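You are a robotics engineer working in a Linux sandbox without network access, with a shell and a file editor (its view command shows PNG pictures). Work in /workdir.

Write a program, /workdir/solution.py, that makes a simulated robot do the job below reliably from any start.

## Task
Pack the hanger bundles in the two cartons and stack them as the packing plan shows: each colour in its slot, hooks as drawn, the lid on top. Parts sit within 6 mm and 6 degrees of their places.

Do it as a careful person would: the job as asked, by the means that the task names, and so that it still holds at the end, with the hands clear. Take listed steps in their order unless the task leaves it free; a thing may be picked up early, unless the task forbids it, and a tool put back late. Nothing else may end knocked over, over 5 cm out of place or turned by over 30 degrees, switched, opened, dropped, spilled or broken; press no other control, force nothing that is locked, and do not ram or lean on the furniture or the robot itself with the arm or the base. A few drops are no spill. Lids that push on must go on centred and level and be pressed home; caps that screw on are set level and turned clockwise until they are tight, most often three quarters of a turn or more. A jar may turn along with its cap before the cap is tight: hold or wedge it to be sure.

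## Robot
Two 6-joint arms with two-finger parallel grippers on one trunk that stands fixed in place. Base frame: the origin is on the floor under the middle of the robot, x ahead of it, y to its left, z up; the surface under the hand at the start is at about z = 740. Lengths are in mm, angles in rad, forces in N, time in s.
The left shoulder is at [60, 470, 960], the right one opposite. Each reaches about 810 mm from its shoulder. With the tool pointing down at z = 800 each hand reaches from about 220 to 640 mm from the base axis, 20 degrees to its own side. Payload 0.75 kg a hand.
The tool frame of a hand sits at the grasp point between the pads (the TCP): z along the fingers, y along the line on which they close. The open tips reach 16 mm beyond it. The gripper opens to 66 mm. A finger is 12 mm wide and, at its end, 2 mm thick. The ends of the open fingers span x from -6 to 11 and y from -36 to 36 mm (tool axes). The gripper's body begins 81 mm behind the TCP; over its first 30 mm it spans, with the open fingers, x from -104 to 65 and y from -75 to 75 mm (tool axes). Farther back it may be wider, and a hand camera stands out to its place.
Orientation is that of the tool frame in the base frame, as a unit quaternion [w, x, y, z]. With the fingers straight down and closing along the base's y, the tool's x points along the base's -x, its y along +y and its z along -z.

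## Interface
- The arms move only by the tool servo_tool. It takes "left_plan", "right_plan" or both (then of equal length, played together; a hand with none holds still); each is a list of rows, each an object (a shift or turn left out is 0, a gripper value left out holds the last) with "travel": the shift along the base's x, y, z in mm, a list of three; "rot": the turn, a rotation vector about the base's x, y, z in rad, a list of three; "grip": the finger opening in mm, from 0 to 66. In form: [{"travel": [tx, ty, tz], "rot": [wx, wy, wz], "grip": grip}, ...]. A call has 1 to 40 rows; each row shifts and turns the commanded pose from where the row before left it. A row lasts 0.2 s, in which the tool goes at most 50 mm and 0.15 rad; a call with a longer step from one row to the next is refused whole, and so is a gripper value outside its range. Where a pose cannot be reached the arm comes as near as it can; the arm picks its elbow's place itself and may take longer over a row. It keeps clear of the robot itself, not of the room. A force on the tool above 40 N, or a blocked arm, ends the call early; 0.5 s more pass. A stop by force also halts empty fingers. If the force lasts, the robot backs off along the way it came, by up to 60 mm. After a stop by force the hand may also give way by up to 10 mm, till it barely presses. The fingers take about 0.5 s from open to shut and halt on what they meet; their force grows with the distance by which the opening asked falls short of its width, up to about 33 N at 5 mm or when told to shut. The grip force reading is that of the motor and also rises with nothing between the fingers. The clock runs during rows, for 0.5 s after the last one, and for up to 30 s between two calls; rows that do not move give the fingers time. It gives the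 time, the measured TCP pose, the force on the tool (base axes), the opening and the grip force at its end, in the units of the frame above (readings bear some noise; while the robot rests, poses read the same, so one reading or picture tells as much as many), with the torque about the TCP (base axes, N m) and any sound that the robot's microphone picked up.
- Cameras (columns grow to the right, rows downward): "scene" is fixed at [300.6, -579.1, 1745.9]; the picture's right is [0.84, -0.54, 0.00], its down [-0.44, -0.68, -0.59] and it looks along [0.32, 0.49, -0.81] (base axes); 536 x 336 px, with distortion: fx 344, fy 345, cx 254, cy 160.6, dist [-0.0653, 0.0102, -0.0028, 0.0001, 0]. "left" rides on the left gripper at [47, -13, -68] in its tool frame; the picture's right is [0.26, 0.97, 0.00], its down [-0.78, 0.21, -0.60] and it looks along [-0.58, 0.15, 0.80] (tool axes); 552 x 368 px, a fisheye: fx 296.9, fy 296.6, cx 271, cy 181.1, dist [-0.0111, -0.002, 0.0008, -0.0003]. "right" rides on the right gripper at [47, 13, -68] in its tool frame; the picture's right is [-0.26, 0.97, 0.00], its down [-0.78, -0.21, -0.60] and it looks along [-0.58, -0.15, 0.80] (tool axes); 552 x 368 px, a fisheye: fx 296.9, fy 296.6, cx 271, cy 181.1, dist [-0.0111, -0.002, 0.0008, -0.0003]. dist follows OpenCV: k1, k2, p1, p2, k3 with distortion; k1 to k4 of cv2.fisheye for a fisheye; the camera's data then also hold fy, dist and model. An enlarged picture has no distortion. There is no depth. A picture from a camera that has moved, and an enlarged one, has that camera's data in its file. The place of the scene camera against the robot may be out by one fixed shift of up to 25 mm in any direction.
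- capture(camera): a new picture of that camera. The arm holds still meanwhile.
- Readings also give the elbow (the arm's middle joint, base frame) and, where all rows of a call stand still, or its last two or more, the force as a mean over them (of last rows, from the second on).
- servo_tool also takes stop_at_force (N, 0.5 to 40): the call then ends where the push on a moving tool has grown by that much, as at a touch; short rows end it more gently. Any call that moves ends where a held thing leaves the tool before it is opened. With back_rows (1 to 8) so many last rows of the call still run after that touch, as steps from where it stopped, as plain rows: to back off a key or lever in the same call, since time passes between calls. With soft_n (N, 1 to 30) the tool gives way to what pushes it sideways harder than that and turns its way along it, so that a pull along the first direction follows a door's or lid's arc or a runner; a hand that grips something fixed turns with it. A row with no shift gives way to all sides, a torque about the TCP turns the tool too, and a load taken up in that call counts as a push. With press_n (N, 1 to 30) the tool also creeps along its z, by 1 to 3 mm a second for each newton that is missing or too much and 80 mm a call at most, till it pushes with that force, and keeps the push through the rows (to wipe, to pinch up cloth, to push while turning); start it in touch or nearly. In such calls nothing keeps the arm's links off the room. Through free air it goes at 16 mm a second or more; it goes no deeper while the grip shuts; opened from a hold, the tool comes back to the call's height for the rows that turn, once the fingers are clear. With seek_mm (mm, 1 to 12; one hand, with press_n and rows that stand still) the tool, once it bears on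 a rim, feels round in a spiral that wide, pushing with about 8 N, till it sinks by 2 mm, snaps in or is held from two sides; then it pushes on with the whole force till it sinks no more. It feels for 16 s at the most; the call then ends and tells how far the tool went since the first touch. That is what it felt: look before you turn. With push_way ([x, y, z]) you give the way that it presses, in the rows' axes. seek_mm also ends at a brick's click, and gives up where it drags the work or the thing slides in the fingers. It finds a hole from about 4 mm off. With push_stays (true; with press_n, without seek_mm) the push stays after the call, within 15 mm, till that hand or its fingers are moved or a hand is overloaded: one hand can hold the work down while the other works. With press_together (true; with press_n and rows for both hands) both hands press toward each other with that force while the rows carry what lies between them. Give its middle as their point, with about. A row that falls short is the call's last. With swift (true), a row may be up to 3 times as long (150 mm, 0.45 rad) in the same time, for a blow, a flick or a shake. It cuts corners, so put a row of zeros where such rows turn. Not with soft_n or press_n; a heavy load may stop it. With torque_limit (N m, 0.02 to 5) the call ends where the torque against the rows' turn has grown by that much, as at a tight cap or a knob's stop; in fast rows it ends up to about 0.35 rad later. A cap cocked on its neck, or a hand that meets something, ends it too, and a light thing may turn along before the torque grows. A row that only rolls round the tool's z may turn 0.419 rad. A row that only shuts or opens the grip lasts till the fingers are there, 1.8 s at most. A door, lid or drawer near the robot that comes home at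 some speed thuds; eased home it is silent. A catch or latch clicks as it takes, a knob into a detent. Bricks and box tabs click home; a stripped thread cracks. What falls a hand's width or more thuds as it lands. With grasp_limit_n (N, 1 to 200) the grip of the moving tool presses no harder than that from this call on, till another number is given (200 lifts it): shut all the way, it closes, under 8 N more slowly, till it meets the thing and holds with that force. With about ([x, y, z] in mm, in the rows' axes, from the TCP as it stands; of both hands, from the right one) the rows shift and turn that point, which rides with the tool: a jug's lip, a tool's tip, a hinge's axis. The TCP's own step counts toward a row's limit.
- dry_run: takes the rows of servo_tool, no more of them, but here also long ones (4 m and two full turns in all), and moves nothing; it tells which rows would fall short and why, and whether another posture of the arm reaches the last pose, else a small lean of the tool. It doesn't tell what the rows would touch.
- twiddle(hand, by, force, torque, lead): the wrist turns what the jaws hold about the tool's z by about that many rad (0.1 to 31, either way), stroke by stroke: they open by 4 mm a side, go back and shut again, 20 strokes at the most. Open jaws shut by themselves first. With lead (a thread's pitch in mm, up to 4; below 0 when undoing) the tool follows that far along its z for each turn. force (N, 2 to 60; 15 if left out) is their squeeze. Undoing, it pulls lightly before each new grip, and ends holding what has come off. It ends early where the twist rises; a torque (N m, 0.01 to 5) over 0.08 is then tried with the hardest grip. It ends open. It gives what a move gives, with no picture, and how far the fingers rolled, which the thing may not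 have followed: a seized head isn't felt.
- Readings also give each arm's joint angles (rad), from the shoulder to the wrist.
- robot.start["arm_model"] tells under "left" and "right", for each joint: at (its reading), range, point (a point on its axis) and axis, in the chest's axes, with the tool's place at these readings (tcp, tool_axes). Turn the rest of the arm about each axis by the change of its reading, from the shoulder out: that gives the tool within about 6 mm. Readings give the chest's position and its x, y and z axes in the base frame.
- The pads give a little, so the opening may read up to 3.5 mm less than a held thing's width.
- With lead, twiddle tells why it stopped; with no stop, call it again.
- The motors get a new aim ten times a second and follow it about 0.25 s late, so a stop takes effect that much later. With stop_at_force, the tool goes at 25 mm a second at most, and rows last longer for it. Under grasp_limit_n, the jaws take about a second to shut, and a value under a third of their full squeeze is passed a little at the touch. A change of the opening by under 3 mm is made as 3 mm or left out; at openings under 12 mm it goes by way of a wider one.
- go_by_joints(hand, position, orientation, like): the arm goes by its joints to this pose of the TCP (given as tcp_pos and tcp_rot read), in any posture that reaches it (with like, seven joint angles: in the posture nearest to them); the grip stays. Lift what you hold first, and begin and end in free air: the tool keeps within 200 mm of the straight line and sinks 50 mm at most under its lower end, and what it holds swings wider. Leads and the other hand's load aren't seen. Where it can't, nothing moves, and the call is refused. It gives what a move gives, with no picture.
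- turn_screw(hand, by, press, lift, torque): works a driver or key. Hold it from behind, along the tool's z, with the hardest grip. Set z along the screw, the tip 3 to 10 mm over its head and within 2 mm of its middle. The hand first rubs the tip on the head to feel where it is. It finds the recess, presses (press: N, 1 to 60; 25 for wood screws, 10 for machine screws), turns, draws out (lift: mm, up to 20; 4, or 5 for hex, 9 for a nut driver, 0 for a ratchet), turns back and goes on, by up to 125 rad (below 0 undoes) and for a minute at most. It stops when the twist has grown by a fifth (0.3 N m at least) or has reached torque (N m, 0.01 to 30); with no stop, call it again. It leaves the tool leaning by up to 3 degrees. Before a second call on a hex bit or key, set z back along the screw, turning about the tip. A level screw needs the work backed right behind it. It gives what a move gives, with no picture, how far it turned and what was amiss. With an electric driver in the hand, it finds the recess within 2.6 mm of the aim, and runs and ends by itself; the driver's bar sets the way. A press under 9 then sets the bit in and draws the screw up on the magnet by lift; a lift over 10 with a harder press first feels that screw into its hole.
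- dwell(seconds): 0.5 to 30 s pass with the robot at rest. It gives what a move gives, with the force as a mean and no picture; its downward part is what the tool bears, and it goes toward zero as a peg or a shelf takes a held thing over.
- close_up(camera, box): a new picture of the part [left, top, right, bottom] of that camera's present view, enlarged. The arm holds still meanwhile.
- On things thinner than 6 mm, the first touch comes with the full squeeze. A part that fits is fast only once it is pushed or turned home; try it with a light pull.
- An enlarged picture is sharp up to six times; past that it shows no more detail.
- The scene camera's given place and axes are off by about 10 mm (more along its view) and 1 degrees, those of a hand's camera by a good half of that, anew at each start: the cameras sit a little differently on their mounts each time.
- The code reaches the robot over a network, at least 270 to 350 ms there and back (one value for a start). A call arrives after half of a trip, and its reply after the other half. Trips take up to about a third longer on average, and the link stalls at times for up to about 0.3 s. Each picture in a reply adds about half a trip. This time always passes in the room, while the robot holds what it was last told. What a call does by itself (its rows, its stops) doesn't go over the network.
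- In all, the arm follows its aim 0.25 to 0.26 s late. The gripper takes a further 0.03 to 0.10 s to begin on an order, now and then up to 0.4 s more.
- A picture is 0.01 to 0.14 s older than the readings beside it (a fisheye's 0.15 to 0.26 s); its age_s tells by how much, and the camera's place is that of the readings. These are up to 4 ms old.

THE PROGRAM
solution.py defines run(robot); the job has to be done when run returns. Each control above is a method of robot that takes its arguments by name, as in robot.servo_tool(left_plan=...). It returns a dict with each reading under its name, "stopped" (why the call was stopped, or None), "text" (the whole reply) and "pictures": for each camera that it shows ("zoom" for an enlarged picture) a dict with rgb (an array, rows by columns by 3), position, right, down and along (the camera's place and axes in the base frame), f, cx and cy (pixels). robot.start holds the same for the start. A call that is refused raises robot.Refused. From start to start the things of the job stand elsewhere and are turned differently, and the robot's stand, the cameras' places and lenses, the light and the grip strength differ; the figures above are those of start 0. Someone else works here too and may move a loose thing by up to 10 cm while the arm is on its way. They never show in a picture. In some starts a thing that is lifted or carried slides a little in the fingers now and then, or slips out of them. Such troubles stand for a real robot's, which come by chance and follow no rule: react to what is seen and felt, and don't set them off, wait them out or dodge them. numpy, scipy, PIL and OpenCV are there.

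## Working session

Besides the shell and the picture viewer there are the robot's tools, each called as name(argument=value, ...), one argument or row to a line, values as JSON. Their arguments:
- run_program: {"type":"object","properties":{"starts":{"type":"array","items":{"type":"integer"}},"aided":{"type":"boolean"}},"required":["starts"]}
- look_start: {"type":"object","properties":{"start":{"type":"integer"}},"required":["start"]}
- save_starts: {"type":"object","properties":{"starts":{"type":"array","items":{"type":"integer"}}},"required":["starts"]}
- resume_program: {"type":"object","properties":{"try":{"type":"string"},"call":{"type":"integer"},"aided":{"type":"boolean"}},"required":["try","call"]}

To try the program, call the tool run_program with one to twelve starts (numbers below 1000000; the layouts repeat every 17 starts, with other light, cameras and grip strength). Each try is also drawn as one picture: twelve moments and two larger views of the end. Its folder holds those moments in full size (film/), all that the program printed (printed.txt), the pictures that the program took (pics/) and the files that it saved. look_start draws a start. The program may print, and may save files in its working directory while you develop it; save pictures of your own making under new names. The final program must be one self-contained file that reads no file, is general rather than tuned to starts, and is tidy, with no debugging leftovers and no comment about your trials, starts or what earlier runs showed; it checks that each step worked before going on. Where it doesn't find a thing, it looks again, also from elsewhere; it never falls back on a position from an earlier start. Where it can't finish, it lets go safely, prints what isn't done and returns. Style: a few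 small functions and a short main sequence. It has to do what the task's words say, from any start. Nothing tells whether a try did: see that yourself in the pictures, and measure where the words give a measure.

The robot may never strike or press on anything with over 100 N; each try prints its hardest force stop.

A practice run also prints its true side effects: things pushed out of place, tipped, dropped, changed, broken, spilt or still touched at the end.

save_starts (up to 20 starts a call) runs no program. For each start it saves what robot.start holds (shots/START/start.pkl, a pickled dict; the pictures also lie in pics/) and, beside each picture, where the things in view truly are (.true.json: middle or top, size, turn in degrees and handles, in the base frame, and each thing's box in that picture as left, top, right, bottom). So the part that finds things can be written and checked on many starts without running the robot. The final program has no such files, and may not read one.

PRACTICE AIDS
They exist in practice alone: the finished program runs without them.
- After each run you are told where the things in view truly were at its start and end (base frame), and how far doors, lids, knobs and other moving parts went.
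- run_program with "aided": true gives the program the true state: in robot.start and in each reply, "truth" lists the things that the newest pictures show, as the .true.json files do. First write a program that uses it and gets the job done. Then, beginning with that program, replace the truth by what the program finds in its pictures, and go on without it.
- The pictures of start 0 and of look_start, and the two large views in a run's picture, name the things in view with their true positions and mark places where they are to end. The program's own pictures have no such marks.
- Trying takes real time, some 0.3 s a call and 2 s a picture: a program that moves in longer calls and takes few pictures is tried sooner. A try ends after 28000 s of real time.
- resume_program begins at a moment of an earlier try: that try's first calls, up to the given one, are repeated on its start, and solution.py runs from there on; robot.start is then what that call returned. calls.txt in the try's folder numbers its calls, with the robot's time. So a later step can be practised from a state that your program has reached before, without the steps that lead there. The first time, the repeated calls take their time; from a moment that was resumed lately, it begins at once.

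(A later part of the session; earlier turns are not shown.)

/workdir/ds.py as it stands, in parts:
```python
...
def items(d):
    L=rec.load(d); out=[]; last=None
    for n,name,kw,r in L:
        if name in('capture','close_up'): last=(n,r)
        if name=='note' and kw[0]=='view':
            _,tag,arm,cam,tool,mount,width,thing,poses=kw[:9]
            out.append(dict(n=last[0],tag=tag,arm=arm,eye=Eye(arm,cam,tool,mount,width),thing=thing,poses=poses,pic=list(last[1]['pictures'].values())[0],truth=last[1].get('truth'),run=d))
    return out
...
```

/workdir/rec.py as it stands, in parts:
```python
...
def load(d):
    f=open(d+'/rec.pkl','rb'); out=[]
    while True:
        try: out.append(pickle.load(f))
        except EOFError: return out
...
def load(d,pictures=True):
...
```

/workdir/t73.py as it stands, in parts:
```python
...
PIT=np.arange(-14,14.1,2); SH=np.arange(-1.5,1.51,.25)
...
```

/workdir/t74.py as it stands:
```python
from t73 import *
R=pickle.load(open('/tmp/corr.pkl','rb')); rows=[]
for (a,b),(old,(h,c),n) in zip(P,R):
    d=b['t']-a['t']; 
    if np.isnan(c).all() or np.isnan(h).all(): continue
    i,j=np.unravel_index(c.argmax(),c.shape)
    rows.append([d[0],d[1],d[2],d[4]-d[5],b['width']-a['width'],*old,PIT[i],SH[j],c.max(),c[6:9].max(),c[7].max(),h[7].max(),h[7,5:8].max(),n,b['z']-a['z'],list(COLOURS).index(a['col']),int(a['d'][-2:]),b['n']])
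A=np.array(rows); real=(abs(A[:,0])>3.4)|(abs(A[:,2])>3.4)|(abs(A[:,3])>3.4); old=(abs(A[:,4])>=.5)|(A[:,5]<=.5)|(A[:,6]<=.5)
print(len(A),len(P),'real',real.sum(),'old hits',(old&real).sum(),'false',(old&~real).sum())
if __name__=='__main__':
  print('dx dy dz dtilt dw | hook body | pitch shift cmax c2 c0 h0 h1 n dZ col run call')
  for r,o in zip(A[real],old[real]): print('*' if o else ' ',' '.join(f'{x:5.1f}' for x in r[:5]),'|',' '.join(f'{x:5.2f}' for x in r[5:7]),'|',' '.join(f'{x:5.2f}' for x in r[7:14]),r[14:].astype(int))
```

```bash
cd /workdir; cat > t77.py <<'EOF'
from t76 import *
for t in T:
    if t['stood'] and t['name'].startswith('wrist'): print(t['d'],t['n'],t['name'],t['col'],f"tilt {t['tilt']:.0f} y {t['y']:.1f} yaw {t['yaw']:.1f} z0 {t['a']['low']} a",np.array(t['a']['e']),t['a']['tilt'],'mid %.1f'%t['mid'],t['b']['tilt'],np.array(t['d1']),np.array(t['f']),np.array(t['corr']).round(2))
W=[t for t in T if t['name'].startswith('wrist')]
for k in(True,False):
    S=[t for t in W if t['stood']==k]; print(k,'lag',np.sort([t['d1'][2] for t in S])[[0,1,2,3,-4,-3,-2,-1]],'fz',np.sort([t['f'][2] for t in S])[[0,1,2,3,-4,-3,-2,-1]])
S=[t for t in T if t['stood']]; print(np.sort([t['d1'][2] for t in S])); print(np.sort([t['d1'][2] for t in T if not t['stood']])[-12:])
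EOF
python3 t77.py 'runs/024_*'; grep -v TRIAL runs/024_start50/log.txt | grep -B14 -A8 "ASIDE" | cut -c1-230 | head -50
```

```text
46 113 wrist2.5 blue tilt 35 y 2.0 yaw -0.0 z0 815.0 a [ 0.8 -0.3 -0.  -0. ] 0 mid 9.6 0 [-2.6  2.4  7.4  0.2  0.7 -0.2] [-1.3 -3.4  8.7] [0.6 0.7]
46 129 wrist4 blue tilt 34 y 2.7 yaw -0.0 z0 816.0 a [0.7 0.3 3.  0. ] 1 mid 7.5 2 [-2.2  1.9  4.4  0.2  0.8 -0.3] [-0.9 -2.9  3.9] [0.9 0.6]
46 791 wrist4 white tilt 21 y 4.0 yaw -1.0 z0 815.0 a [ 0.5  1.9  0.9 -0.5] 1 mid 9.7 1 [-3.6  2.9  7.2  0.3  0.9 -0.3] [ 4.3  3.1 15.7] [0.3 0.7]
50 109 wrist2.5 blue tilt 29 y -2.2 yaw -0.0 z0 816.0 a [ 0.  -0.6  0.9  0.1] 1 mid 1.6 7 [ 0.9  0.5 -1.4 -0.  -0.2  0.3] [ -9.8 -13.   -3.2] [ 0.4 -0.6]
50 565 wrist4 pink tilt 28 y 2.8 yaw -0.0 z0 814.0 a [ 0.5  0.9 -0.6  0.3] 1 mid 9.5 1 [-1.9  3.1  7.5  0.6  0.5 -0.1] [ 4.6  2.7 12.7] [0.5 0.9]
50 636 wrist2.5 pink tilt 25 y 3.9 yaw 1.0 z0 815.0 a [0.  1.1 1.2 1.2] 1 mid 9.6 2 [-3.1  2.   8.9  0.6  0.9 -0.1] [-0.8 -2.6 10.3] [0.9 0.9]
54 178 wrist2.5 gold tilt 20 y -3.4 yaw -1.0 z0 815.0 a [ 0.4 -1.5  1.  -1. ] 2 mid 9.5 1 [ 2.3 -4.2  7.7 -0.4 -0.7 -0.4] [ 3.3 -0.3 10.3] [ 0.5 -0.3]
54 193 wrist4 gold tilt 21 y -3.9 yaw -1.0 z0 815.0 a [-0.7 -2.2  2.6 -0.9] 1 mid 9.5 2 [ 3.3 -3.1  6.4 -0.6 -0.8 -0.2] [ 2.4  0.9 10.7] [0.7 0.9]
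54 224 wrist2.5 gold tilt 21 y -2.0 yaw -0.0 z0 813.0 a [-0.7 -0.1  1.4 -0. ] 1 mid 9.5 0 [ 4.2 -4.7  7.6 -0.7 -1.2 -0.3] [ 4.1  4.5 14.4] [0.7 0.4]
54 603 wrist2.5 white tilt 11 y 4.0 yaw 0.0 z0 817.0 a [0.9 0.8 2.8 0. ] 2 mid 9.4 3 [ 2.3 -4.   5.1 -0.5 -0.6 -0.3] [ 6.9  5.7 15. ] [ 0.6 -0.5]
54 903 wrist2.5 pink tilt 5 y -2.7 yaw -1.0 z0 814.0 a [-0.6 -1.2 -0.4 -0.2] 1 mid 6.5 4 [-0.5 -3.   5.2 -0.3 -0.2 -0.5] [ 2.1 -3.5 15.6] [ 0.6 -0.6]
54 1016 wrist4 blue tilt 11 y 3.3 yaw 0.0 z0 813.0 a [0.9 0.2 1.1 0.4] 1 mid 9.5 2 [ 1.9 -3.5  6.8 -0.7 -0.6  0. ] [ 2.9  0.4 12.3] [ 0.3 -0.7]
56 161 wrist2.5 blue tilt 10 y 4.5 yaw -0.0 z0 813.0 a [-0.1  1.7  1.9  0. ] 1 mid 9.9 0 [-2.6  3.4  9.   0.7  0.8 -0.2] [ 1.3  0.1 12.8] [ 0.7 -0.5]
56 386 wrist2.5 blue tilt 0 y 2.2 yaw -0.0 z0 812.0 a [ 0.3  0.3 -0.  -0. ] 1 mid 9.6 1 [-1.5  5.5  7.7  0.8  0.8 -0.1] [ 4.6  2.2 18. ] [ 0.5 -0.6]
56 433 wrist4 blue tilt 3 y 2.8 yaw -1.0 z0 811.0 a [ 2.4  0.9 -1.5 -0.5] 1 mid 9.6 1 [-3.7  2.7  8.8  0.6  1.  -0.1] [ 1.8  1.  16.1] [0.3 0.2]
56 643 wrist4 pink tilt 4 y -2.5 yaw -1.0 z0 813.0 a [ 1.6 -0.   0.5 -1.4] 2 mid 5.5 4 [-4.3 -0.2  3.4  0.1  0.7 -0.1] [2.6 7.7 7.4] [ 0.6 -0.2]
56 822 wrist4 white tilt 3 y -4.2 yaw -0.0 z0 814.0 a [ 0.8 -0.8  0.9  0.4] 2 mid 9.8 3 [-0.5  4.4  6.6  0.6  0.6 -0.3] [ 6.   2.6 16.5] [0.3 0. ]
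56 933 wrist2.5 white tilt 6 y -2.9 yaw 0.0 z0 814.0 a [ 1.1 -0.4 -0.3  0.4] 1 mid 9.6 3 [-0.9  5.6  8.3  0.9  0.7 -0.1] [ 4.3 -0.4 19.9] [0.5 0.5]
True lag [-1.4  3.4  4.4  5.1  8.3  8.8  8.9  9. ] fz [-3.2  3.9  7.4  8.7 16.1 16.5 18.  19.9]
False lag [-5.  -3.3 -2.7 -2.7  1.9  2.1  3.   3.5] fz [-6.4 -5.9 -5.1 -5.   1.7  1.9  1.9  2.9]
[-2.6 -1.4  0.7  2.4  2.5  3.4  3.9  4.4  4.4  4.4  5.1  5.2  5.3  6.3  6.4  6.6  6.8  6.9  6.9  7.   7.2  7.3  7.4  7.5  7.6  7.6  7.6  7.7  7.7  7.7  7.8  7.9  8.   8.1  8.2  8.2  8.3  8.3  8.4
  8.5  8.5  8.5  8.6  8.6  8.8  8.8  8.8  8.9  9.   9.   9.   9.   9.2  9.3  9.3  9.3  9.3  9.4  9.6  9.9 10.  10.  10.1 10.1 10.2 10.6]
[1.9 1.9 1.9 2.  2.  2.  2.1 2.2 2.8 3.  3.5 3.9]
644 1204       lower moved [-0.2 0.0 -0.0 0.0 -0.0 -0.2] err [-0.9 0.0 0.1] yaw 0.5 tilt 0/0.0 low 740/740
653 1222   over |r +low 0.98/113 v[12.3 1.0] |l +low 0.93/210 +pin 0.45/101 v[1.6 0.7] |l +low 0.95/248 +pin 0.54/116 v[1.2 0.6]
653 1222       pink  moved [-0.8 2.2 0.1 0.3 0.0 -0.1] err [2.2 1.7 -0.1] yaw 0.8 tilt 2/0.3 low 910/911
653 1222       lower moved [-0.8 -0.1 -0.0 -0.0 0.0 0.2] err [-0.1 0.1 0.1] yaw 0.3 tilt 0/0.0 low 740/740
653 1222   over w 12.7 err [2.2 1.7 -0.1] yaw 0.8 tilt 2/0.3 low 910/911
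658 1234   wiggled() to [-1.6 -1.3 1.7 -0.1 0.1 -0.1] f [-2.3, -2.9, -3.0] err [3.0 1.0 -0.1] yaw 0.4 tilt 2/0.2 low 799/802
659 1236   down19 from [1.6 1.5 1.9] to [0.2 -2.0 -2.3 -0.5 -0.1 -0.1] w 12.7 f [1.0, 2.3, 0.9] err [2.4 1.2 -0.0] yaw 0.4 tilt 2/0.6 low 785/788
660 1236   in 97/97 94/98 87/92
661 1236   bottom |r +low 0.79/46 v[1.5]
661 1236       lower moved [0.5 -0.1 0.5 0.0 -0.0 0.2] err [-0.7 0.3 -0.4] yaw 0.1 tilt 0/0.0 low 740/740
664 1242   !! HANGS w 16.2 err [4.0 0.9 -31.8] yaw 0.5 tilt 0/0.1 low 753/785
677 1269   over |r +low 0.99/116 v[12.3 0.9] |l +low 0.99/265 +pin 0.60/131 v[3.8 0.6] |l +low 0.80/210 -pin 0.07/15! v[3.8 0.5] |l +low 0.90/251 -pin 0.30/44! v[3.8 0.4] |s +low 0.97/217 v[3.8 0.4] |l +low 0.87/227 -pin 0.10/25!!
677 1269       pink  moved [-7.9 1.3 -1.6 0.6 2.6 0.9] err [8.5 -1.2 -30.8] yaw -0.3 tilt 0/2.8 low 875/903
677 1269       lower moved [-0.3 0.7 -0.3 0.0 0.0 -0.2] err [-0.5 -0.5 -0.1] yaw 0.3 tilt 0/0.0 low 740/740
677 1269 !!! ASIDE the pink bundle is not seen where it should be err [8.5 -1.2 -30.8] yaw -0.3 tilt 0/2.8 low 875/903
679 1273 !!! RECOVER the pink bundle is not seen where it should be widths [65.6, 0.0]
681 1277 !!! lose pink bundle
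683 1281     |s
684 1281     |s
686 1289     |l
687 1289     |s
689 1293     |l
690 1293     |s
```

```bash
cd /workdir; cat > t78.py <<'EOF'
from t74 import *
b=(A[:,15]<-17)&(A[:,15]>-30)
print('bottom pairs',b.sum(),'real',(b&real).sum()); print(Counter(np.round(A[b&~real,4],1).tolist())); print(np.round(A[b&real,4],1))
print('pitch normal',Counter(A[b&~real,7].tolist())); print('real',A[b&real,7])
print('all normal',sorted(Counter(np.round(A[~real,4],1).tolist()).items()))
EOF
python3 t78.py
```

```text
2313 2313 real 96 old hits 78 false 216
bottom pairs 543 real 12
Counter({0.0: 496, -0.1: 17, -0.2: 5, 0.1: 4, -0.4: 3, -0.5: 2, -0.3: 2, -0.7: 1, -0.6: 1})
[-0.8  0.   0.   0.1 -0.1 -0.5 -0.4 -0.8 -0.4 -0.4 -0.4 -0.3]
pitch normal Counter({0.0: 435, -2.0: 45, 2.0: 43, -4.0: 3, 4.0: 2, -8.0: 1, -6.0: 1, -14.0: 1})
real [ -4.   4. -14.  10.   8.  -4.   6.  -2.   4.  -2.   0.  -4.]
all normal [(-1.1, 1), (-1.0, 1), (-0.9, 1), (-0.8, 3), (-0.7, 6), (-0.6, 4), (-0.5, 8), (-0.4, 11), (-0.3, 16), (-0.2, 45), (-0.1, 64), (0.0, 2008), (0.1, 27), (0.2, 14), (0.3, 3), (0.4, 4), (1.1, 1)]
```

```bash
cd /workdir; cat > t79.py <<'EOF'
from t73 import *
import glob,json
sys.argv=['','runs/024_*']
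from t76 import T
pairs=[]
for d in sorted(glob.glob('runs/024_*')):
    L=rec.load(d); caps=[]; grips=[]; w={}
    for n,name,kw,r in L:
        if r and 'left_width' in r: w={a:r[a+'_width'] for a in('left','right')}
        if name=='capture' and kw['camera']!='scene': caps.append((n,kw['camera'],list(r['pictures'].values())[0],dict(w)))
        if name=='note' and kw[0]=='grip': grips.append((n,kw))
    views={n for n,name,kw,r in L if name=='note' and kw[0]=='view'}
    for t in T:
        if t['d']==d[-2:]:
            c=[c for c in caps if c[0]<=t['n'] and c[0] not in views and c[1]==t['arm']][-2:]; g=[k for n,k in grips if n<=t['n']][-1]
            pairs.append((t,[dict(pic=x[2],width=x[3][t['arm']],mount=g[3],offset=g[4]) for x in c]))
with Pool(2) as pool: R=pool.map(one,[p for t,p in pairs])
for (t,(a,b)),(old,(h,c),n) in zip(pairs,R):
    i,j=np.unravel_index(c.argmax(),c.shape); t.update(p=PIT[i],s=SH[j],cmax=c.max(),h=h[7].max(),h0=old[0],dw=b['width']-a['width'])
for name in ('straight','shift2','wrist2.5','wrist4'):
    S=[t for t in T if t['name']==name and not t['stood']]; print(name,len(S),'pitch',sorted(Counter(t['p'] for t in S).items()),'dw',sorted(Counter(round(t['dw'],1) for t in S).items()),'h<.5',sum(t['h']<.5 for t in S),sum(t['h0']<.5 for t in S),'cmax<.5',sum(t['cmax']<.5 for t in S),'|s|',np.percentile([abs(t['s']) for t in S],[50,80,95]))
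for t in T:
    if t['stood'] and t['d1'][2]<5.5: print(t['name'],t['col'],'tilt',t['b']['tilt'],'dx %.1f lag %.1f'%(t['dx'],t['d1'][2]),t['p'],t['s'],np.array([t['cmax'],t['h'],t['dw']]),np.array(t['corr']))
EOF
OMP_NUM_THREADS=1 python3 t79.py 2>&1 | sed 's/np.float64//g'
```

```text
straight 30 pitch [((-8.0), 1), ((-4.0), 1), ((-2.0), 2), ((0.0), 25), ((2.0), 1)] dw [(0.0, 30)] h<.5 0 0 cmax<.5 0 |s| [0.  0.  0.2]
shift2 38 pitch [((-4.0), 2), ((-2.0), 2), ((0.0), 32), ((2.0), 2)] dw [(0.0, 38)] h<.5 0 0 cmax<.5 0 |s| [0.  0.2 0.5]
wrist2.5 46 pitch [((-6.0), 3), ((-2.0), 5), ((0.0), 33), ((2.0), 4), ((4.0), 1)] dw [(-0.4, 1), (0.0, 45)] h<.5 0 1 cmax<.5 0 |s| [0.2 0.8 1. ]
wrist4 49 pitch [((-6.0), 1), ((-4.0), 1), ((-2.0), 8), ((0.0), 25), ((2.0), 10), ((4.0), 3), ((6.0), 1)] dw [(-0.3, 1), (-0.1, 2), (0.0, 45), (0.1, 1)] h<.5 1 3 cmax<.5 0 |s| [0.5 1.2 1.5]
wrist4 blue tilt 2 dx -0.5 lag 4.4 2.0 0.5 [0.8 0.9 0. ] [0.9 0.6]
straight blue tilt 5 dx -4.3 lag 2.5 2.0 0.0 [ 0.8  0.8 -0.1] [0.7 0.6]
shift2 gold tilt 5 dx 3.9 lag 3.9 -4.0 0.75 [0.9 0.6 0. ] [ 0.6 -0.3]
wrist2.5 blue tilt 7 dx -6.1 lag -1.4 6.0 -1.5 [0.8 0.5 0. ] [ 0.4 -0.6]
straight blue tilt 5 dx 6.3 lag 5.3 -8.0 0.5 [0.8 0.9 0. ] [ 0.7 -0.1]
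straight pink tilt 3 dx -3.0 lag 4.4 4.0 -1.25 [0.9 0.7 0.3] [ 0.8 -0.7]
wrist2.5 white tilt 3 dx -0.5 lag 5.1 2.0 1.5 [0.9 0.6 0. ] [ 0.6 -0.5]
wrist2.5 pink tilt 4 dx 2.5 lag 5.2 -10.0 1.5 [0.9 0.5 0. ] [ 0.6 -0.6]
straight blue tilt 2 dx -0.6 lag 2.4 0.0 0.0 [1.  0.9 0. ] [0.9 1. ]
shift2 blue tilt 9 dx -7.4 lag -2.6 10.0 1.25 [0.8 0.3 0. ] [-0.3  0.5]
shift2 pink tilt 4 dx 4.4 lag 4.4 -6.0 1.25 [ 0.8  0.4 -0.3] [ 0.3 -0.3]
wrist4 pink tilt 4 dx 3.3 lag 3.4 -4.0 0.25 [0.9 0.8 0. ] [ 0.6 -0.2]
shift2 gold tilt 4 dx 0.0 lag 0.7 0.0 0.5 [0.9 0.8 0. ] [0.6 0.7]
```

```bash
cd /workdir; cat > t80.py <<'EOF'
from t74 import *
C=[(h,c) for old,(h,c),n in R if not(np.isnan(c).all() or np.isnan(h).all())]; H,Bd=(np.array(x) for x in zip(*C))
b=(A[:,15]<-17)&(A[:,15]>-30); lat=abs(A[:,1])>1.8
def rule(k,pm,dw,hc=.5,joint=0,kh=None):
    sl=slice(6-k,7+k); c=(Bd+joint*H)[:,:,sl].max(2); p=PIT[c.argmax(1)]; kh=k if kh is None else kh
    return (abs(p)>pm)|(Bd[:,:,sl].max((1,2))<.5)|(H[:,7,6-kh:7+kh].max(1)<hc)|(abs(A[:,4])>dw)
def rep(n,r): print(f'{n:28s} bottom {(r&real&b).sum()}/{(real&b).sum()} false {(r&~real&b).sum()}/{(~real&b).sum()} | other {(r&real&~b).sum()}/{(real&~b).sum()} lateral {(r&~real&~b&lat).sum()}/{(~real&~b&lat).sum()} false {(r&~real&~b&~lat).sum()}/{(~real&~b&~lat).sum()}')
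rep('old',old); rep('old dw.25',old|(abs(A[:,4])>.25))
for k in(2,3,6):
    for pm in(3,5):
        for j in (0,.5): rep(f'k{k} p{pm} j{j}',rule(k,pm,.25,joint=j))
rep('k6 p3 kh1',rule(6,3,.25,kh=1)); rep('k3 p3 kh1',rule(3,3,.25,kh=1))
EOF
python3 t80.py
```

```text
2313 2313 real 96 old hits 78 false 216
old                          bottom 10/12 false 36/531 | other 68/84 lateral 15/35 false 165/1651
old dw.25                    bottom 11/12 false 40/531 | other 70/84 lateral 15/35 false 186/1651
k2 p3 j0                     bottom 12/12 false 21/531 | other 74/84 lateral 11/35 false 119/1651
k2 p3 j0.5                   bottom 11/12 false 27/531 | other 73/84 lateral 14/35 false 165/1651
k2 p5 j0                     bottom 11/12 false 15/531 | other 68/84 lateral 11/35 false 90/1651
k2 p5 j0.5                   bottom 10/12 false 18/531 | other 68/84 lateral 11/35 false 109/1651
k3 p3 j0                     bottom 12/12 false 19/531 | other 74/84 lateral 10/35 false 99/1651
k3 p3 j0.5                   bottom 11/12 false 27/531 | other 72/84 lateral 13/35 false 165/1651
k3 p5 j0                     bottom 11/12 false 13/531 | other 69/84 lateral 10/35 false 71/1651
k3 p5 j0.5                   bottom 10/12 false 18/531 | other 68/84 lateral 11/35 false 109/1651
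k6 p3 j0                     bottom 12/12 false 17/531 | other 74/84 lateral 9/35 false 83/1651
k6 p3 j0.5                   bottom 11/12 false 27/531 | other 72/84 lateral 13/35 false 164/1651
k6 p5 j0                     bottom 11/12 false 12/531 | other 68/84 lateral 5/35 false 60/1651
k6 p5 j0.5                   bottom 10/12 false 18/531 | other 68/84 lateral 11/35 false 107/1651
k6 p3 kh1                    bottom 12/12 false 17/531 | other 74/84 lateral 9/35 false 84/1651
k3 p3 kh1                    bottom 12/12 false 19/531 | other 74/84 lateral 10/35 false 100/1651
```

```bash
cd /workdir && wc -l src/*.py && cat src/80_job.py
```

```text
  144 src/10_geometry.py
  172 src/20_arm.py
  156 src/30_shapes.py
  163 src/40_vision.py
  104 src/50_survey.py
   59 src/55_finding.py
  267 src/60_planning.py
   65 src/65_reading.py
  293 src/70_scene.py
  262 src/80_job.py
 1685 total


# ------------------------------------------------------------------- the job

SKIN = np.vstack([apply(T, grid(np.linspace(-1, 1, 2 + int(half_sizes(T)[0])), np.linspace(-.9, .9, 13), (-1, 1)))
                  for T in BUNDLE.boxes])


class Grip:
    """How a bundle sits in the tapered fingers: their opening, and the stripes of its hangers in the hand's camera."""

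    def __init__(self, view, bundle):
        T = inv(view.pose()) @ bundle.pose()
        points = apply(T, SKIN)
        seen = ~view.covers(points) & ~(hits(points, T @ BUNDLE.boxes) > 2).any(0) & (norm(points) < 135)
        hook = SKIN[:, 2] > 84
        self.parts = [view.project(points[part]) for part in (seen & hook, seen & ~hook) if part.sum() > 20]
        self.width, self.pattern = view.eye.width, self.stripes(view)

    def stripes(self, view):
        slope = cv2.Sobel(cv2.GaussianBlur(np.log(view.channels[..., LIGHT] + .02), (1, 5), 0), -1, 1, 0) / 8
        slope /= np.sqrt(cv2.blur(slope ** 2, (15, 15)) + 1e-4)
        return [values / norm(values) for values in (view.at(slope, pixels) for pixels in self.parts)]

    def kept(self, view):
        return abs(view.eye.width - self.width) < .5 and all(a @ b > .5 for a, b in zip(self.pattern, self.stripes(view)))


class Packer:
    """Moves things from station to station."""

    def __init__(self, scene):
        self.scene, self.spot, self.grip, self.located, self.widest = scene, None, None, False, 0

    def holds(self, arm, thing):
        return thing.base is arm and .55 < arm.width / thing.shape.thick < 1.5

    def steady(self, arm, thing):
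        """Make sure that a thing is in the hand, and tell whether it still sits there as it was located."""
        if not self.holds(arm, thing):
            raise Trouble(f'the {thing.name} is not in the hand')
        if thing.shape is BUNDLE:
            view = self.scene.look(arm)
            self.located &= self.grip is None or self.grip.kept(view)
            self.grip = Grip(view, thing)
        return self.located

    def locate(self, arm, thing, precision):
        """Measure a carton or the lid; a bundle is known from its rack."""
        if thing.shape is not BUNDLE:
            self.scene.measure(arm, precision, thing)

    def take(self, arm, thing, grasp, station):
        scene, shape = self.scene, thing.shape
        scene.park(arm.other)
        scene.travel(arm, thing.pose() @ grasp @ shape.back, grip=shape.wide)
        self.locate(arm, thing, 1.3)
        arm.settle(thing.pose() @ grasp @ shape.back, (2.5, 2, 4))
        arm.go(thing.pose() @ grasp @ move(Z, -14), speed=16)
        self.locate(arm, thing, 1.5)
        arm.go(thing.pose() @ grasp, speed=16, grip=shape.snug)
        arm.settle(thing.pose() @ grasp, (2, 1, 1.5))
        start, tools = thing.pose(), station.poses() @ grasp
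        arm.grip(0)
        off = log(inv(arm.tool()) @ start @ grasp) * [1, 0, 1, 0, 1, 0]
        thing.base, thing.offset, self.grip, self.located = arm, exp(off) @ inv(grasp), None, True
        self.widest = max(BUNDLE.thick, arm.width + .4)
        self.steady(arm, thing)
        arm.go(tools[1], raised(tools[2], 130 * abs(grasp[2, 1])))
        self.steady(arm, thing)
        self.locate(arm, thing, 2.5)

    def put(self, arm, thing, station):
        scene, shape, exact = self.scene, thing.shape, station.base in self.scene.cartons
        if exact and shape is LID:
            scene.measure(arm, 1, station.base)  # before the lid hides it
        scene.travel(arm, station.poses()[2] @ inv(thing.offset), thing)
        for _ in range(3):
            things = [thing] * (not self.steady(arm, thing) or shape is not BUNDLE)
            things += [station.base] * (exact and shape is not LID)
            if things:
                scene.measure(arm, (1.3 if shape is BUNDLE else .9) if exact else 2.5, *things)
            self.located, tools = True, station.poses() @ inv(thing.offset)
            if exact and shape is BUNDLE and arm.width > self.widest or not within_reach(arm.solve(tools), 4 * DEG).all():
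                raise Trouble(f'the {thing.name} has slid in the fingers')
            if self.insert(arm, thing, *tools) and not self.shoved(arm, thing, station):
                self.release(arm, thing, station)
            if not self.holds(arm, thing):
                return self.leave(arm, thing, station)
            arm.go(raised(arm.tool(), max(0, (tools[1] - arm.tool())[2, 3])), tools[2])
            self.located = False
        raise Trouble(f'the {thing.name} does not go in')

    def insert(self, arm, thing, bottom, hover, top):
        """Whether a thing goes down to its place without standing on something or moving in the fingers."""
        with suppress(Trouble):
            arm.settle(top, (1.5, 3, 5), thing.offset, thing.shape.feet)
            if self.lower(arm, thing, top, hover, 50):
                arm.settle(hover, (1.5 if thing.shape is BUNDLE else .9, .9, 2.5), thing.offset, thing.shape.feet)
                if self.steady(arm, thing):
                    entered = self.wiggle(arm, thing, hover) if thing.shape is BUNDLE else hover
                    return self.lower(arm, thing, entered, bottom, 19) and self.steady(arm, thing)
        return False

    def wiggle(self, arm, thing, hover):
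        """Sink past the tips of the teeth from side to side, so that a bundle finds its slot."""
        depths = np.linspace(5, 13, 11)
        swayed = raised(hover, -depths) @ thing.offset @ move(Y, 2 * (-1) ** np.arange(11)) @ inv(thing.offset)
        arm.go(*swayed, raised(hover, -14), speed=3)
        return raised(hover, -14)

    def lower(self, arm, thing, top, bottom, stage):
        """Go down in stages of at most that many mm; False where the hand lags behind."""
        for target in np.linspace(top, bottom, 2 + int((top - bottom)[2, 3] / stage))[1:]:
            arm.go(target, speed=stage / 2)
            if ((arm.tool() - target) @ thing.offset)[2, 3] > 4 + stage / 12:
                return False
        return True

    def shoved(self, arm, thing, station):
        """Whether a bundle has pushed its carton aside, as it does when one end stays on a tooth."""
        if thing.shape is not BUNDLE or station.base.shape is RACK:
            return False
        before = station.base.pose()
        self.scene.measure(arm, 2, station.base)
        return abs((inv(before) @ station.base.pose())[0, 3]) > 3

    def release(self, arm, thing, station):
        """Open the fingers; shut them again just above a bundle, which may have stayed between them."""
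        racked = thing.shape is BUNDLE and station.base.shape is RACK
        if racked:
            arm.go(raised(arm.tool(), -7), speed=8)
        arm.grip(thing.shape.loose)
        if thing.shape is BUNDLE:
            arm.go(raised(arm.tool(), (DROP + 3) * racked))
            arm.grip(0)

    def leave(self, arm, thing, station):
        """Draw back and see that the thing sits in its place."""
        scene, shape, stacked = self.scene, thing.shape, isinstance(station.base, Thing)
        rest = station.base.pose() @ station.rest
        thing.rest_on(station.base if shape is BUNDLE else Place(rest, JUST_PUT if stacked else SET_DOWN), rest)
        arm.go(arm.tool() @ shape.back)
        if shape is BUNDLE:
            return scene.confirm(arm, thing)
        scene.measure(arm, 1.3, thing, *[station.base] * (stacked and shape is CARTON))
        if stacked and (abs(apply(inv(station.base.pose() @ station.rest) @ thing.pose(), shape.feet) - shape.feet) > (5, 5, 4)).any():
            thing.rest_on(Place(thing.pose(), RESTING), thing.pose())
            raise Trouble(f'the {thing.name} is not seated')

    def put_aside(self, arm, thing):
        """Put a thing that is still held on a stop."""
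        scene, grasp, stops = self.scene, inv(thing.offset), self.scene.stops(thing)
        ways = np.reshape([stop.poses() for stop in stops], (-1, 3, 4, 4))
        costs = reach_costs([arm], thing.shape, ways, grasp[None])[:, 0] + norm((ways[:, 0] - thing.pose())[:, :3, 3]) / 800
        usable = (stops[i] for i in np.argsort(costs) if costs[i] < np.inf and scene.fits(arm, thing, grasp, stops[i]))
        for stop in islice(usable, 3):
            if self.holds(arm, thing):
                with suppress(Trouble):
                    arm.go(scene.open_way(thing, Station(thing, hover=0)).poses()[2] @ inv(thing.offset))
                with suppress(Trouble):
                    self.put(arm, thing, scene.open_way(thing, stop))

    def let_go(self):
        """Set down what is held, open the hands and draw them back from the things."""
        for arm in self.scene.arms:
            for thing in self.scene.things:
                if self.holds(arm, thing):
                    arm.play([{'travel': [0, 0, -10]}] * 40, stop_at_force=12)
                if thing.base is arm:
                    thing.rest_on(Place(thing.pose(), RESTING), thing.pose())
                    thing.misses = LOST
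            if arm.width < BUNDLE.loose:
                arm.grip(BUNDLE.wide)
            if gaps(arm.tool()[:3, 3], self.scene.hulls()) < 10:
                with suppress(Trouble):
                    arm.go(arm.tool() @ CARTON.back)

    def bring(self, thing, goals):
        """Move a thing, by way of stops if need be, until it is in one of the goals."""
        scene, later = self.scene, []
        for _ in range(10):
            scene.explore()
            self.put_back(scene.cartons[0])
            try:
                moved, arm, grasp, (start, station, *later) = scene.next_move(thing, goals, later[:-1] + scene.stops(thing))
                self.take(arm, moved, grasp, start)
                self.put(arm, moved, station)
                if station in goals:
                    return
            except Trouble as trouble:
                print(f'{trouble}: trying again')
                for held in scene.things:
                    if held.base in scene.arms:
                        self.put_aside(held.base, held)
                self.let_go()
        raise Trouble(f'the {thing.name} is not in its place')

    def stand(self, carton, spot):
        self.spot = None
        self.bring(carton, [spot])
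        self.spot = spot

    def put_back(self, carton):
        """Return a carton that was moved off the stack's spot while still empty."""
        empty = not any(thing.base is carton for thing in self.scene.things)
        if self.spot and empty and norm((carton.pose() - self.spot.poses()[0])[:3, 3]) > 25:
            self.stand(carton, self.spot)

    def pack(self, carton, bundles):
        """Fill the slots towards the arm that serves them; a bundle may come in over a nearer, empty one."""
        shoulder = min((arm.links[:3] for arm in self.scene.arms),
                       key=lambda point: 2 * norm(point - carton.centre()) + norm(point - bundles[0].centre()))
        slots = list(range(7))[::1 if apply(inv(carton.pose()), [shoulder])[0, 1] < 0 else -1]
        for i, slot in enumerate(slots):
            self.bring(bundles[slot], [in_carton(carton, slot, entry) for entry in slots[i:]])

    def stack(self, lower, upper):
        self.bring(upper, [on_carton(lower, NESTED)])
        upper.base = upper.base.again(RESTING)
        lower.rest_on(upper, lower.pose())


def share_out(plan, racks, bundles):
    """The bundles for the slots of each carton, from the rack that suits it best."""
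    tiers, left = [], list(bundles)
    for colours in plan:
        rack = max(racks, key=lambda rack: (Counter(colours) & Counter(b.colour for b in left if b.base is rack)).total())
        tiers.append([])
        for colour in colours:
            tiers[-1].append(max((b for b in left if b.colour == colour), key=lambda b: b.base is rack))
            left.remove(tiers[-1][-1])
    return tiers


def do_job(scene, packer, to_do):
    """Do the steps in their order and strike each from the list."""
    tiers = share_out(scene.take_stock(), scene.racks, scene.bundles())
    lower, upper = scene.cartons
    packer.stand(lower, on_table(*scene.stack_spot(lower, upper, scene.lid, tiers)))
    packer.pack(lower, tiers[0])
    to_do.pop(0)
    packer.stack(lower, upper)
    to_do.pop(0)
    packer.pack(upper, tiers[1])
    to_do.pop(0)
    packer.bring(scene.lid, [on_carton(upper, LID_SEAT, turn) for turn in TURNS])
    to_do.pop(0)


def run(robot):
    scene = Scene(robot)
    packer = Packer(scene)
    to_do = ['packing the lower carton', 'stacking the cartons', 'packing the upper carton', 'putting the lid on']
    try:
        do_job(scene, packer, to_do)
    except (Trouble, robot.Refused) as trouble:
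        print(f'Not done: {", ".join(to_do)} ({trouble})')
        packer.let_go()
    for arm in scene.arms:
        with suppress(Trouble):
            scene.park(arm)
```

```bash
cd /workdir && cat t73.py && cat devlog.py && cat e6.py && cat e8.py
```

```text
from core import *
import rec,pickle,sys
from multiprocessing import Pool
np.set_printoptions(precision=2,suppress=True,linewidth=190)
P=pickle.load(open('/tmp/pairs.pkl','rb'))
class E:
    q=None
    def __init__(s,o): s.m=o['mount']; s.width=o['width']
    def mount(s): return s.m
    def camera(s,q): return s.m,None
class B:
    def __init__(s,o): s.o=o['offset']
    def pose(s): return s.o
def mk(o): v=View(rec.pic(o['pic']),E(o)); v.cover_fingers(); return v
PIT=np.arange(-14,14.1,2); SH=np.arange(-1.5,1.51,.25)
def one(p):
    a,b=p; va,vb=mk(a),mk(b); g=Grip(va,B(a)); old=[x@y for x,y in zip(g.pattern,g.stripes(vb))]
    T=inv(va.pose())@a['offset']; pts=apply(T,SKIN)
    seen=~va.covers(pts)&~(hits(pts,T@BUNDLE.boxes)>2).any(0)&(norm(pts)<135); hook=SKIN[:,2]>84
    def img(view):
        s=cv2.Sobel(cv2.GaussianBlur(np.log(view.channels[...,LIGHT]+.02),(1,5),0),-1,1,0)/8; return s/np.sqrt(cv2.blur(s**2,(15,15))+1e-4)
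    ia,ib=img(va),img(vb); res=[]
    def at(i,px): px=px.astype(np.float32).reshape(-1,px.shape[-2],2); return cv2.remap(i,px,None,cv2.INTER_LINEAR)
    for part in (seen&hook,seen&~hook):
        if part.sum()<=20: res.append(np.full((len(PIT),len(SH)),np.nan)); continue
        ref=at(ia,va.project(pts[part]))[0]; ref/=norm(ref)
        M=T@pose(z=106)@move(RY,PIT[:,None]*DEG)@pose(0,SH,-106); v=at(ib,va.project(apply(M,SKIN[part]))); res.append((v@ref/norm(v)).reshape(len(PIT),-1))
    return old,res,(seen&~hook).sum()
if __name__=='__main__':
    with Pool(2) as pool: R=pool.map(one,P,20)
    pickle.dump(R,open('/tmp/corr.pkl','wb'))
import time,traceback,os
from rec import Recorder
from lay import layout
np.set_printoptions(precision=1,suppress=True,linewidth=190)
def tpose(t): return pose(t['centre'][0],t['centre'][1],t['centre'][2]-t['size'][2]/2,t['yaw']*DEG)
def xyz(T): return np.r_[T[:3,3],Rotation.from_matrix(T[:3,:3]).as_euler('ZYX',degrees=True)]
def tw(v): return np.r_[v[:3],v[3:]/DEG]
def sh(v): return '['+' '.join(f'{x:.1f}' for x in v)+']'
MID={BUNDLE:63.5,CARTON:76,LID:25}
_Fit=Fit
class Fit(_Fit):
    last=None
    def __init__(s,*a,**k): _Fit.__init__(s,*a,**k); Fit.last=s
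class Logged(Scene):
    tag='survey'; focus=None; ready=False
    def __init__(s,robot):
        s.r=Recorder(robot); s.f=open('log.txt','w'); s.o=''; s.t0=time.process_time(); Scene.__init__(s,s.r)
        L=layout(int(os.getcwd().split('start')[-1])%17); s.L=L; s.true_racks=[]
        for sg in(1,-1):
            b=sorted([t for t in L if 'bundle' in t['name'] and t['centre'][1]*sg>0],key=lambda t:t['centre'][0])
            c=np.array([t['centre'] for t in b]); idx=[0,1,2,3,4,5,6] if len(b)==7 else [0,2,3,4,5,6] if norm(c[1]-c[0])>40 else [0,1,2,3,4,6]
            s.true_racks.append(np.polyfit(np.array(idx)-3,c[:,:2],1)[1])
    def say(s,t): print(f"{s.r.n:3d} {s.r.clock:4.0f}",t,file=s.f,flush=True)
    def gauge(s):
        a=np.array(sorted([r.pose()[:2,3] for r in s.racks],key=lambda p:-p[1])); b=np.array(s.true_racks)
        ang=lambda p:np.arctan2(*(p[0]-p[1])[::-1]); return pose(*b.mean(0),0,ang(b)-ang(a))@pose(*-a.mean(0))
    def true(s,thing,L=None):
        if 'truth' not in s.r.last and not L: return None,''
        T=s.gauge()@thing.pose(); c=apply(T,[(0,0,MID[thing.shape])])[0]
        key=thing.colour or {'lower':'yellow','upper':'green'}.get(thing.name.split()[0],'lid')
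        L=[t for t in L or s.r.last['truth'] if key in t['name']]
        if not L: return None,'unlisted'
        t=min(L,key=lambda t:norm(np.array(t['centre'])-c)); e=T[:3,:3].T@(np.array(t['centre'])-c); dy=wrap(t['yaw']*DEG-yaw_of(T))/DEG
        if thing.shape is LID: dy=(dy+90)%180-90
        if key=='white' and norm(e)>45: return None,'unlisted?'
        z=apply(T,thing.shape.feet)[:,2]; s.err=e,dy
        return t,f"err {sh(e)} yaw {dy:.1f} tilt {t['tilt']}/{np.degrees(np.arccos(min(1,T[2,2]))):.1f} low {t['foot_top_z'][0]:.0f}/{z.min():.0f}"
    def sight(s,view,thing,*a):
        ok=Scene.sight(s,view,thing,*a); f=Fit.last
        if (f.count>=25 and (not s.ready or thing in (s.focus or ()))) or a or (not ok and thing.misses and len(f.edges)>80): s.o+=f" {'+' if ok else '-'}{thing.name[:3]} {f.share:.2f}/{f.count}"+'!'*(thing.misses*(not a))
        if a: s.say(f'    try {thing.name} {xyz(thing.pose())[:4]} {s.o}'); s.o=''
        return ok
    def study(s,view):
        s.o+=f' |{view.eye.name[0]}'; Scene.study(s,view); a=view.eye; hand=a in s.arms
        if s.focus: s.o+=' v'+sh([s.survey.vagueness(t.base,t.shape.feet) for t in s.focus])
        elif not s.ready or s.missing: s.say(f'   {s.o}'); s.o=''
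        s.r.note('view',s.tag,a.name,view.pose(),hand and a.tool(),hand and a.mount(),hand and a.width,getattr(s,'subject',None),[(t.name,t.pose()) for t in s.things],s.gauge() if s.ready else None); return view
    def lose(s,t):
        s.say(f'!!! lose {t.name}'); Scene.lose(s,t)
    def measure(s,arm,precision,*things):
        s.focus=things; s.o=''; old=[t.pose() for t in things]
        try: Scene.measure(s,arm,precision,*things)
        finally:
            s.say(f'  {s.tag}{s.o}'); s.o=''; s.focus=None
            for t,T in zip(things,old): s.say(f'      {t.name[:5]} moved {sh(tw(log(inv(T)@t.pose())))} {s.true(t)[1]}')
    def take_stock(s):
        plan=Scene.take_stock(s); s.ready=True; worst=0; bad=0
        for t in s.things:
            if t.shape in MID:
                u,o=s.true(t,s.L)
                if u and not(t.colour=='white' and norm(s.err[0])>20):
                    worst=max(worst,norm(s.err[0]))
                    if norm(s.err[0])>3 or abs(s.err[1])>2: s.say(f'BAD {t.name} {o}'); bad+=1
        ok=plan==[['blue','blue','pink','white','white','gold','gold'],['white','blue','gold','gold','pink','pink','white']]
        s.say(f"SURVEY views {list(s.views_taken.values())} worst {worst:.1f} bad {bad} plan {ok} hooks {dict(s.votes['hooks'])} cpu {time.process_time()-s.t0:.0f}"); return plan
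    def first_move(s,thing,goals,stops):
        found=Scene.first_move(s,thing,goals,stops)
        if not found: return s.say(f'!! no way for {thing.name}')
        arm,g,sts=found; st=sts[1]; w=st.poses(); s.subject=s.things.index(thing)
        s.say(f"{thing.name}: {arm.name} tilt {np.degrees(np.arccos(-g[2,2])):.0f} roll {np.arcsin(g[2,1])/DEG:.0f} at {g[:2,3].round()} from {xyz(thing.pose())[:2].round()} -> {'GOAL' if st in goals else 'stop'} {xyz(w[0])[:4].round()} aside {st.aside:.0f}")
        return arm,g,sts

_Grip=Grip
class Grip(_Grip):
    out=''
    def kept(g,view):
        ok=_Grip.kept(g,view); Grip.out+=f" {'' if ok else '!'}"+'/'.join(f'{100*a@b:.0f}' for a,b in zip(g.pattern,g.stripes(view)))+(f'(w{view.eye.width})' if abs(view.eye.width-g.width)>.25 else ''); return ok
SPOIL=0
class LoggedPacker(Packer):
    count=0
    def locate(p,arm,thing,precision): p.scene.tag={1.3:'before',1.5:'near',2.5:'held'}[precision]; Packer.locate(p,arm,thing,precision)
    def put(p,arm,thing,station): p.scene.tag='over'; p.tries=0; Packer.put(p,arm,thing,station)
    def steady(p,arm,thing):
        s=p.scene; was=p.located; ok=Packer.steady(p,arm,thing)
        if thing.shape is BUNDLE:
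            s.r.note('grip',thing.colour,arm.name,arm.mount(),thing.offset,arm.width,s.true(thing)[1])
            if was and not ok: s.say(f'  !! SLID{Grip.out} {s.true(thing)[1]}'); Grip.out=''
        return ok
    def insert(p,arm,thing,bottom,hover,top):
        s=p.scene; p.tries+=1; p.count+=p.tries==1
        if thing.shape is BUNDLE: s.say(f'  over w {arm.width} {s.true(thing)[1]}')
        if SPOIL and thing.shape is BUNDLE and p.tries==1 and p.count%SPOIL==0:
            D=pose(0,RANDOM.choice([-1.6,1.6]),0,RANDOM.choice([-1.3,1.3])*DEG); bottom,hover=(T@thing.offset@D@inv(thing.offset) for T in(bottom,hover)); s.say('  spoilt')
        ok=Packer.insert(p,arm,thing,bottom,hover,top)
        if not ok or Grip.out: s.say(f"  {'in' if ok else '!! NOT IN'}{Grip.out}"); Grip.out=''
        return ok
    def lower(p,arm,thing,hover,rest,stage):
        s=p.scene; e0=apply(inv(hover@thing.offset)@thing.pose(),thing.shape.feet)-thing.shape.feet
        try: ok=Packer.lower(p,arm,thing,hover,rest,stage)
        except Trouble as t: s.say(f'  !! {t}'); raise
        e=log(inv(rest@thing.offset)@thing.pose())
        if stage<30 or not ok or abs(e[2])>5: s.say(f"  {'down' if ok else '!! STANDS'}{stage} from {sh(abs(e0).max(0))} to {sh(tw(e))} w {arm.width} f {s.r.last[arm.name+'_force']} {s.true(thing)[1]}")
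        return ok
    def shoved(p,arm,thing,station):
        p.scene.tag='bottom'; r=Packer.shoved(p,arm,thing,station); p.scene.tag='over'
        if r: p.scene.say('  !! SHOVED')
        return r
    def release(p,arm,thing,station):
        Packer.release(p,arm,thing,station)
        if p.holds(arm,thing): p.scene.say(f'  !! HANGS w {arm.width} {p.scene.true(thing)[1]}')
    def wiggle(p,arm,thing,hover,*a):
        s=p.scene; T=Packer.wiggle(p,arm,thing,hover,*a); s.say(f"  wiggled{a} to {sh(tw(log(inv(T@thing.offset)@thing.pose())))} f {s.r.last[arm.name+'_force']} {s.true(thing)[1]}"); return T
    def leave(p,arm,thing,station):
        s=p.scene; s.tag='after'; n=s.r.n; Packer.leave(p,arm,thing,station)
        if thing.shape is BUNDLE: s.say(f'  after {s.r.n-n} calls {s.true(thing)[1]}')
    def put_aside(p,arm,thing): p.scene.say(f'!!! ASIDE {sys.exc_info()[1]} {p.scene.true(thing)[1]}'); Packer.put_aside(p,arm,thing)
    def let_go(p): p.scene.say(f'!!! RECOVER {sys.exc_info()[1]} widths {[a.width for a in p.scene.arms]}'); Packer.let_go(p)
import sys; sys.path.insert(0,'/workdir')
exec(open('/workdir/devlog.py').read())
def run(robot):
    s=Logged(robot); p=LoggedPacker(s)
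    try: do_job(s,p,[0]*4); s.park(*s.arms); s.say('DONE'); print('done')
    except Exception as e: s.say(f'TROUBLE {traceback.format_exc()}'); print('TROUBLE',e)
    s.r.capture(camera='scene')
import sys,json; sys.path.insert(0,'/workdir')
exec(open('/workdir/devlog.py').read())
def straight(arm,thing,hover): arm.go(raised(hover,-17),speed=9)
def shifted(arm,thing,hover):
    arm.go(*(raised(hover,-np.linspace(5,13,11))@thing.offset@move(Y,2*(-1)**np.arange(11))@inv(thing.offset)),raised(hover,-14),speed=3); arm.go(raised(hover,-17),speed=9)
def wrist(amp,count):
    def f(arm,thing,hover):
        w=apply(inv(thing.offset),[(0,0,-200)])[0]; P=thing.offset@pose(*w)
        arm.go(*(raised(hover,-np.linspace(5,14,count))@P@move(RX,amp/w[2]*(-1)**np.arange(count))@inv(P)),raised(hover,-15),speed=1.7*amp); arm.go(raised(hover,-17),speed=9)
    return f
VARIANTS={'straight':straight,'shift2':shifted,'wrist2.5':wrist(2.5,13),'wrist4':wrist(4,13)}
class Trial(LoggedPacker):
    k=0
    def state(p,thing):
        s=p.scene; t,o=s.true(thing)
        if not t: return None
        T=s.gauge()@thing.pose(); return dict(e=[*s.err[0],s.err[1]],tilt=t['tilt'],low=t['foot_top_z'][0],blow=apply(T,thing.shape.feet)[:,2].min())
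    def put(p,arm,thing,station):
        s=p.scene
        if thing.shape is BUNDLE and station.base in s.cartons and not getattr(thing,'tried',0):
            thing.tried=1; s.tag='over'; s.travel(arm,station.poses()[2]@inv(thing.offset),thing); s.measure(arm,1.3,station.base); fresh=True
            for _ in range(16):
                if not p.holds(arm,thing) or arm.width>p.widest: break
                name=list(VARIANTS)[p.k%len(VARIANTS)]; p.k+=1; e=RANDOM.choice([-2.2,2.2]); D=thing.offset@pose(0,e)@inv(thing.offset)
                bottom,hover,top=station.poses()@inv(thing.offset); hover=hover@D
                if fresh: arm.go(top,raised(hover,30))
                arm.go(hover); arm.settle(hover,(1.5,.9,2.5),thing.offset,thing.shape.feet); view=s.look(arm); g=_Grip(view,thing)
                s.true(station.base); ce=[*s.err[0],s.err[1]]; a=p.state(thing); d0=tw(log(inv(hover@thing.offset)@thing.pose())); t0=s.r.clock
                VARIANTS[name](arm,thing,hover); b=p.state(thing); d1=tw(log(inv(raised(hover,-17)@thing.offset)@thing.pose())); f=s.r.last[arm.name+'_force']; dt=s.r.clock-t0
                v=s.look(arm); corr=[float(x@y) for x,y in zip(g.pattern,g.stripes(v))]
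                arm.go(raised(arm.tool(),12),raised(hover,30)); c=p.state(thing); before=station.base.pose()
                fresh=not c or abs(c['e'][0])>2.5 or abs(c['e'][2])>2.5 or c['tilt']>2
                if fresh: arm.go(top)
                s.measure(arm,1.3,*[thing]*int(fresh),station.base)
                s.say('TRIAL '+json.dumps(dict(name=name,e=e,arm=arm.name,col=thing.colour,tilt=np.degrees(np.arccos(-thing.offset[2,2])),ce=ce,a=a,b=b,c=c,d0=list(d0),d1=list(d1),f=list(f),corr=corr,dt=dt,cm=list(tw(log(inv(before)@station.base.pose())))),default=float))
            arm.go(raised(arm.tool(),max(0,(station.poses()[2]@inv(thing.offset)-arm.tool())[2,3]))); p.located=False; p.grip=None
        LoggedPacker.put(p,arm,thing,station)
    def stack(p,*a): raise Trouble('enough')
def run(robot):
    s=Logged(robot); p=Trial(s)
    try: do_job(s,p,[0]*4)
    except Exception as e: s.say(f'TROUBLE {traceback.format_exc()}'); print('TROUBLE',e)
```

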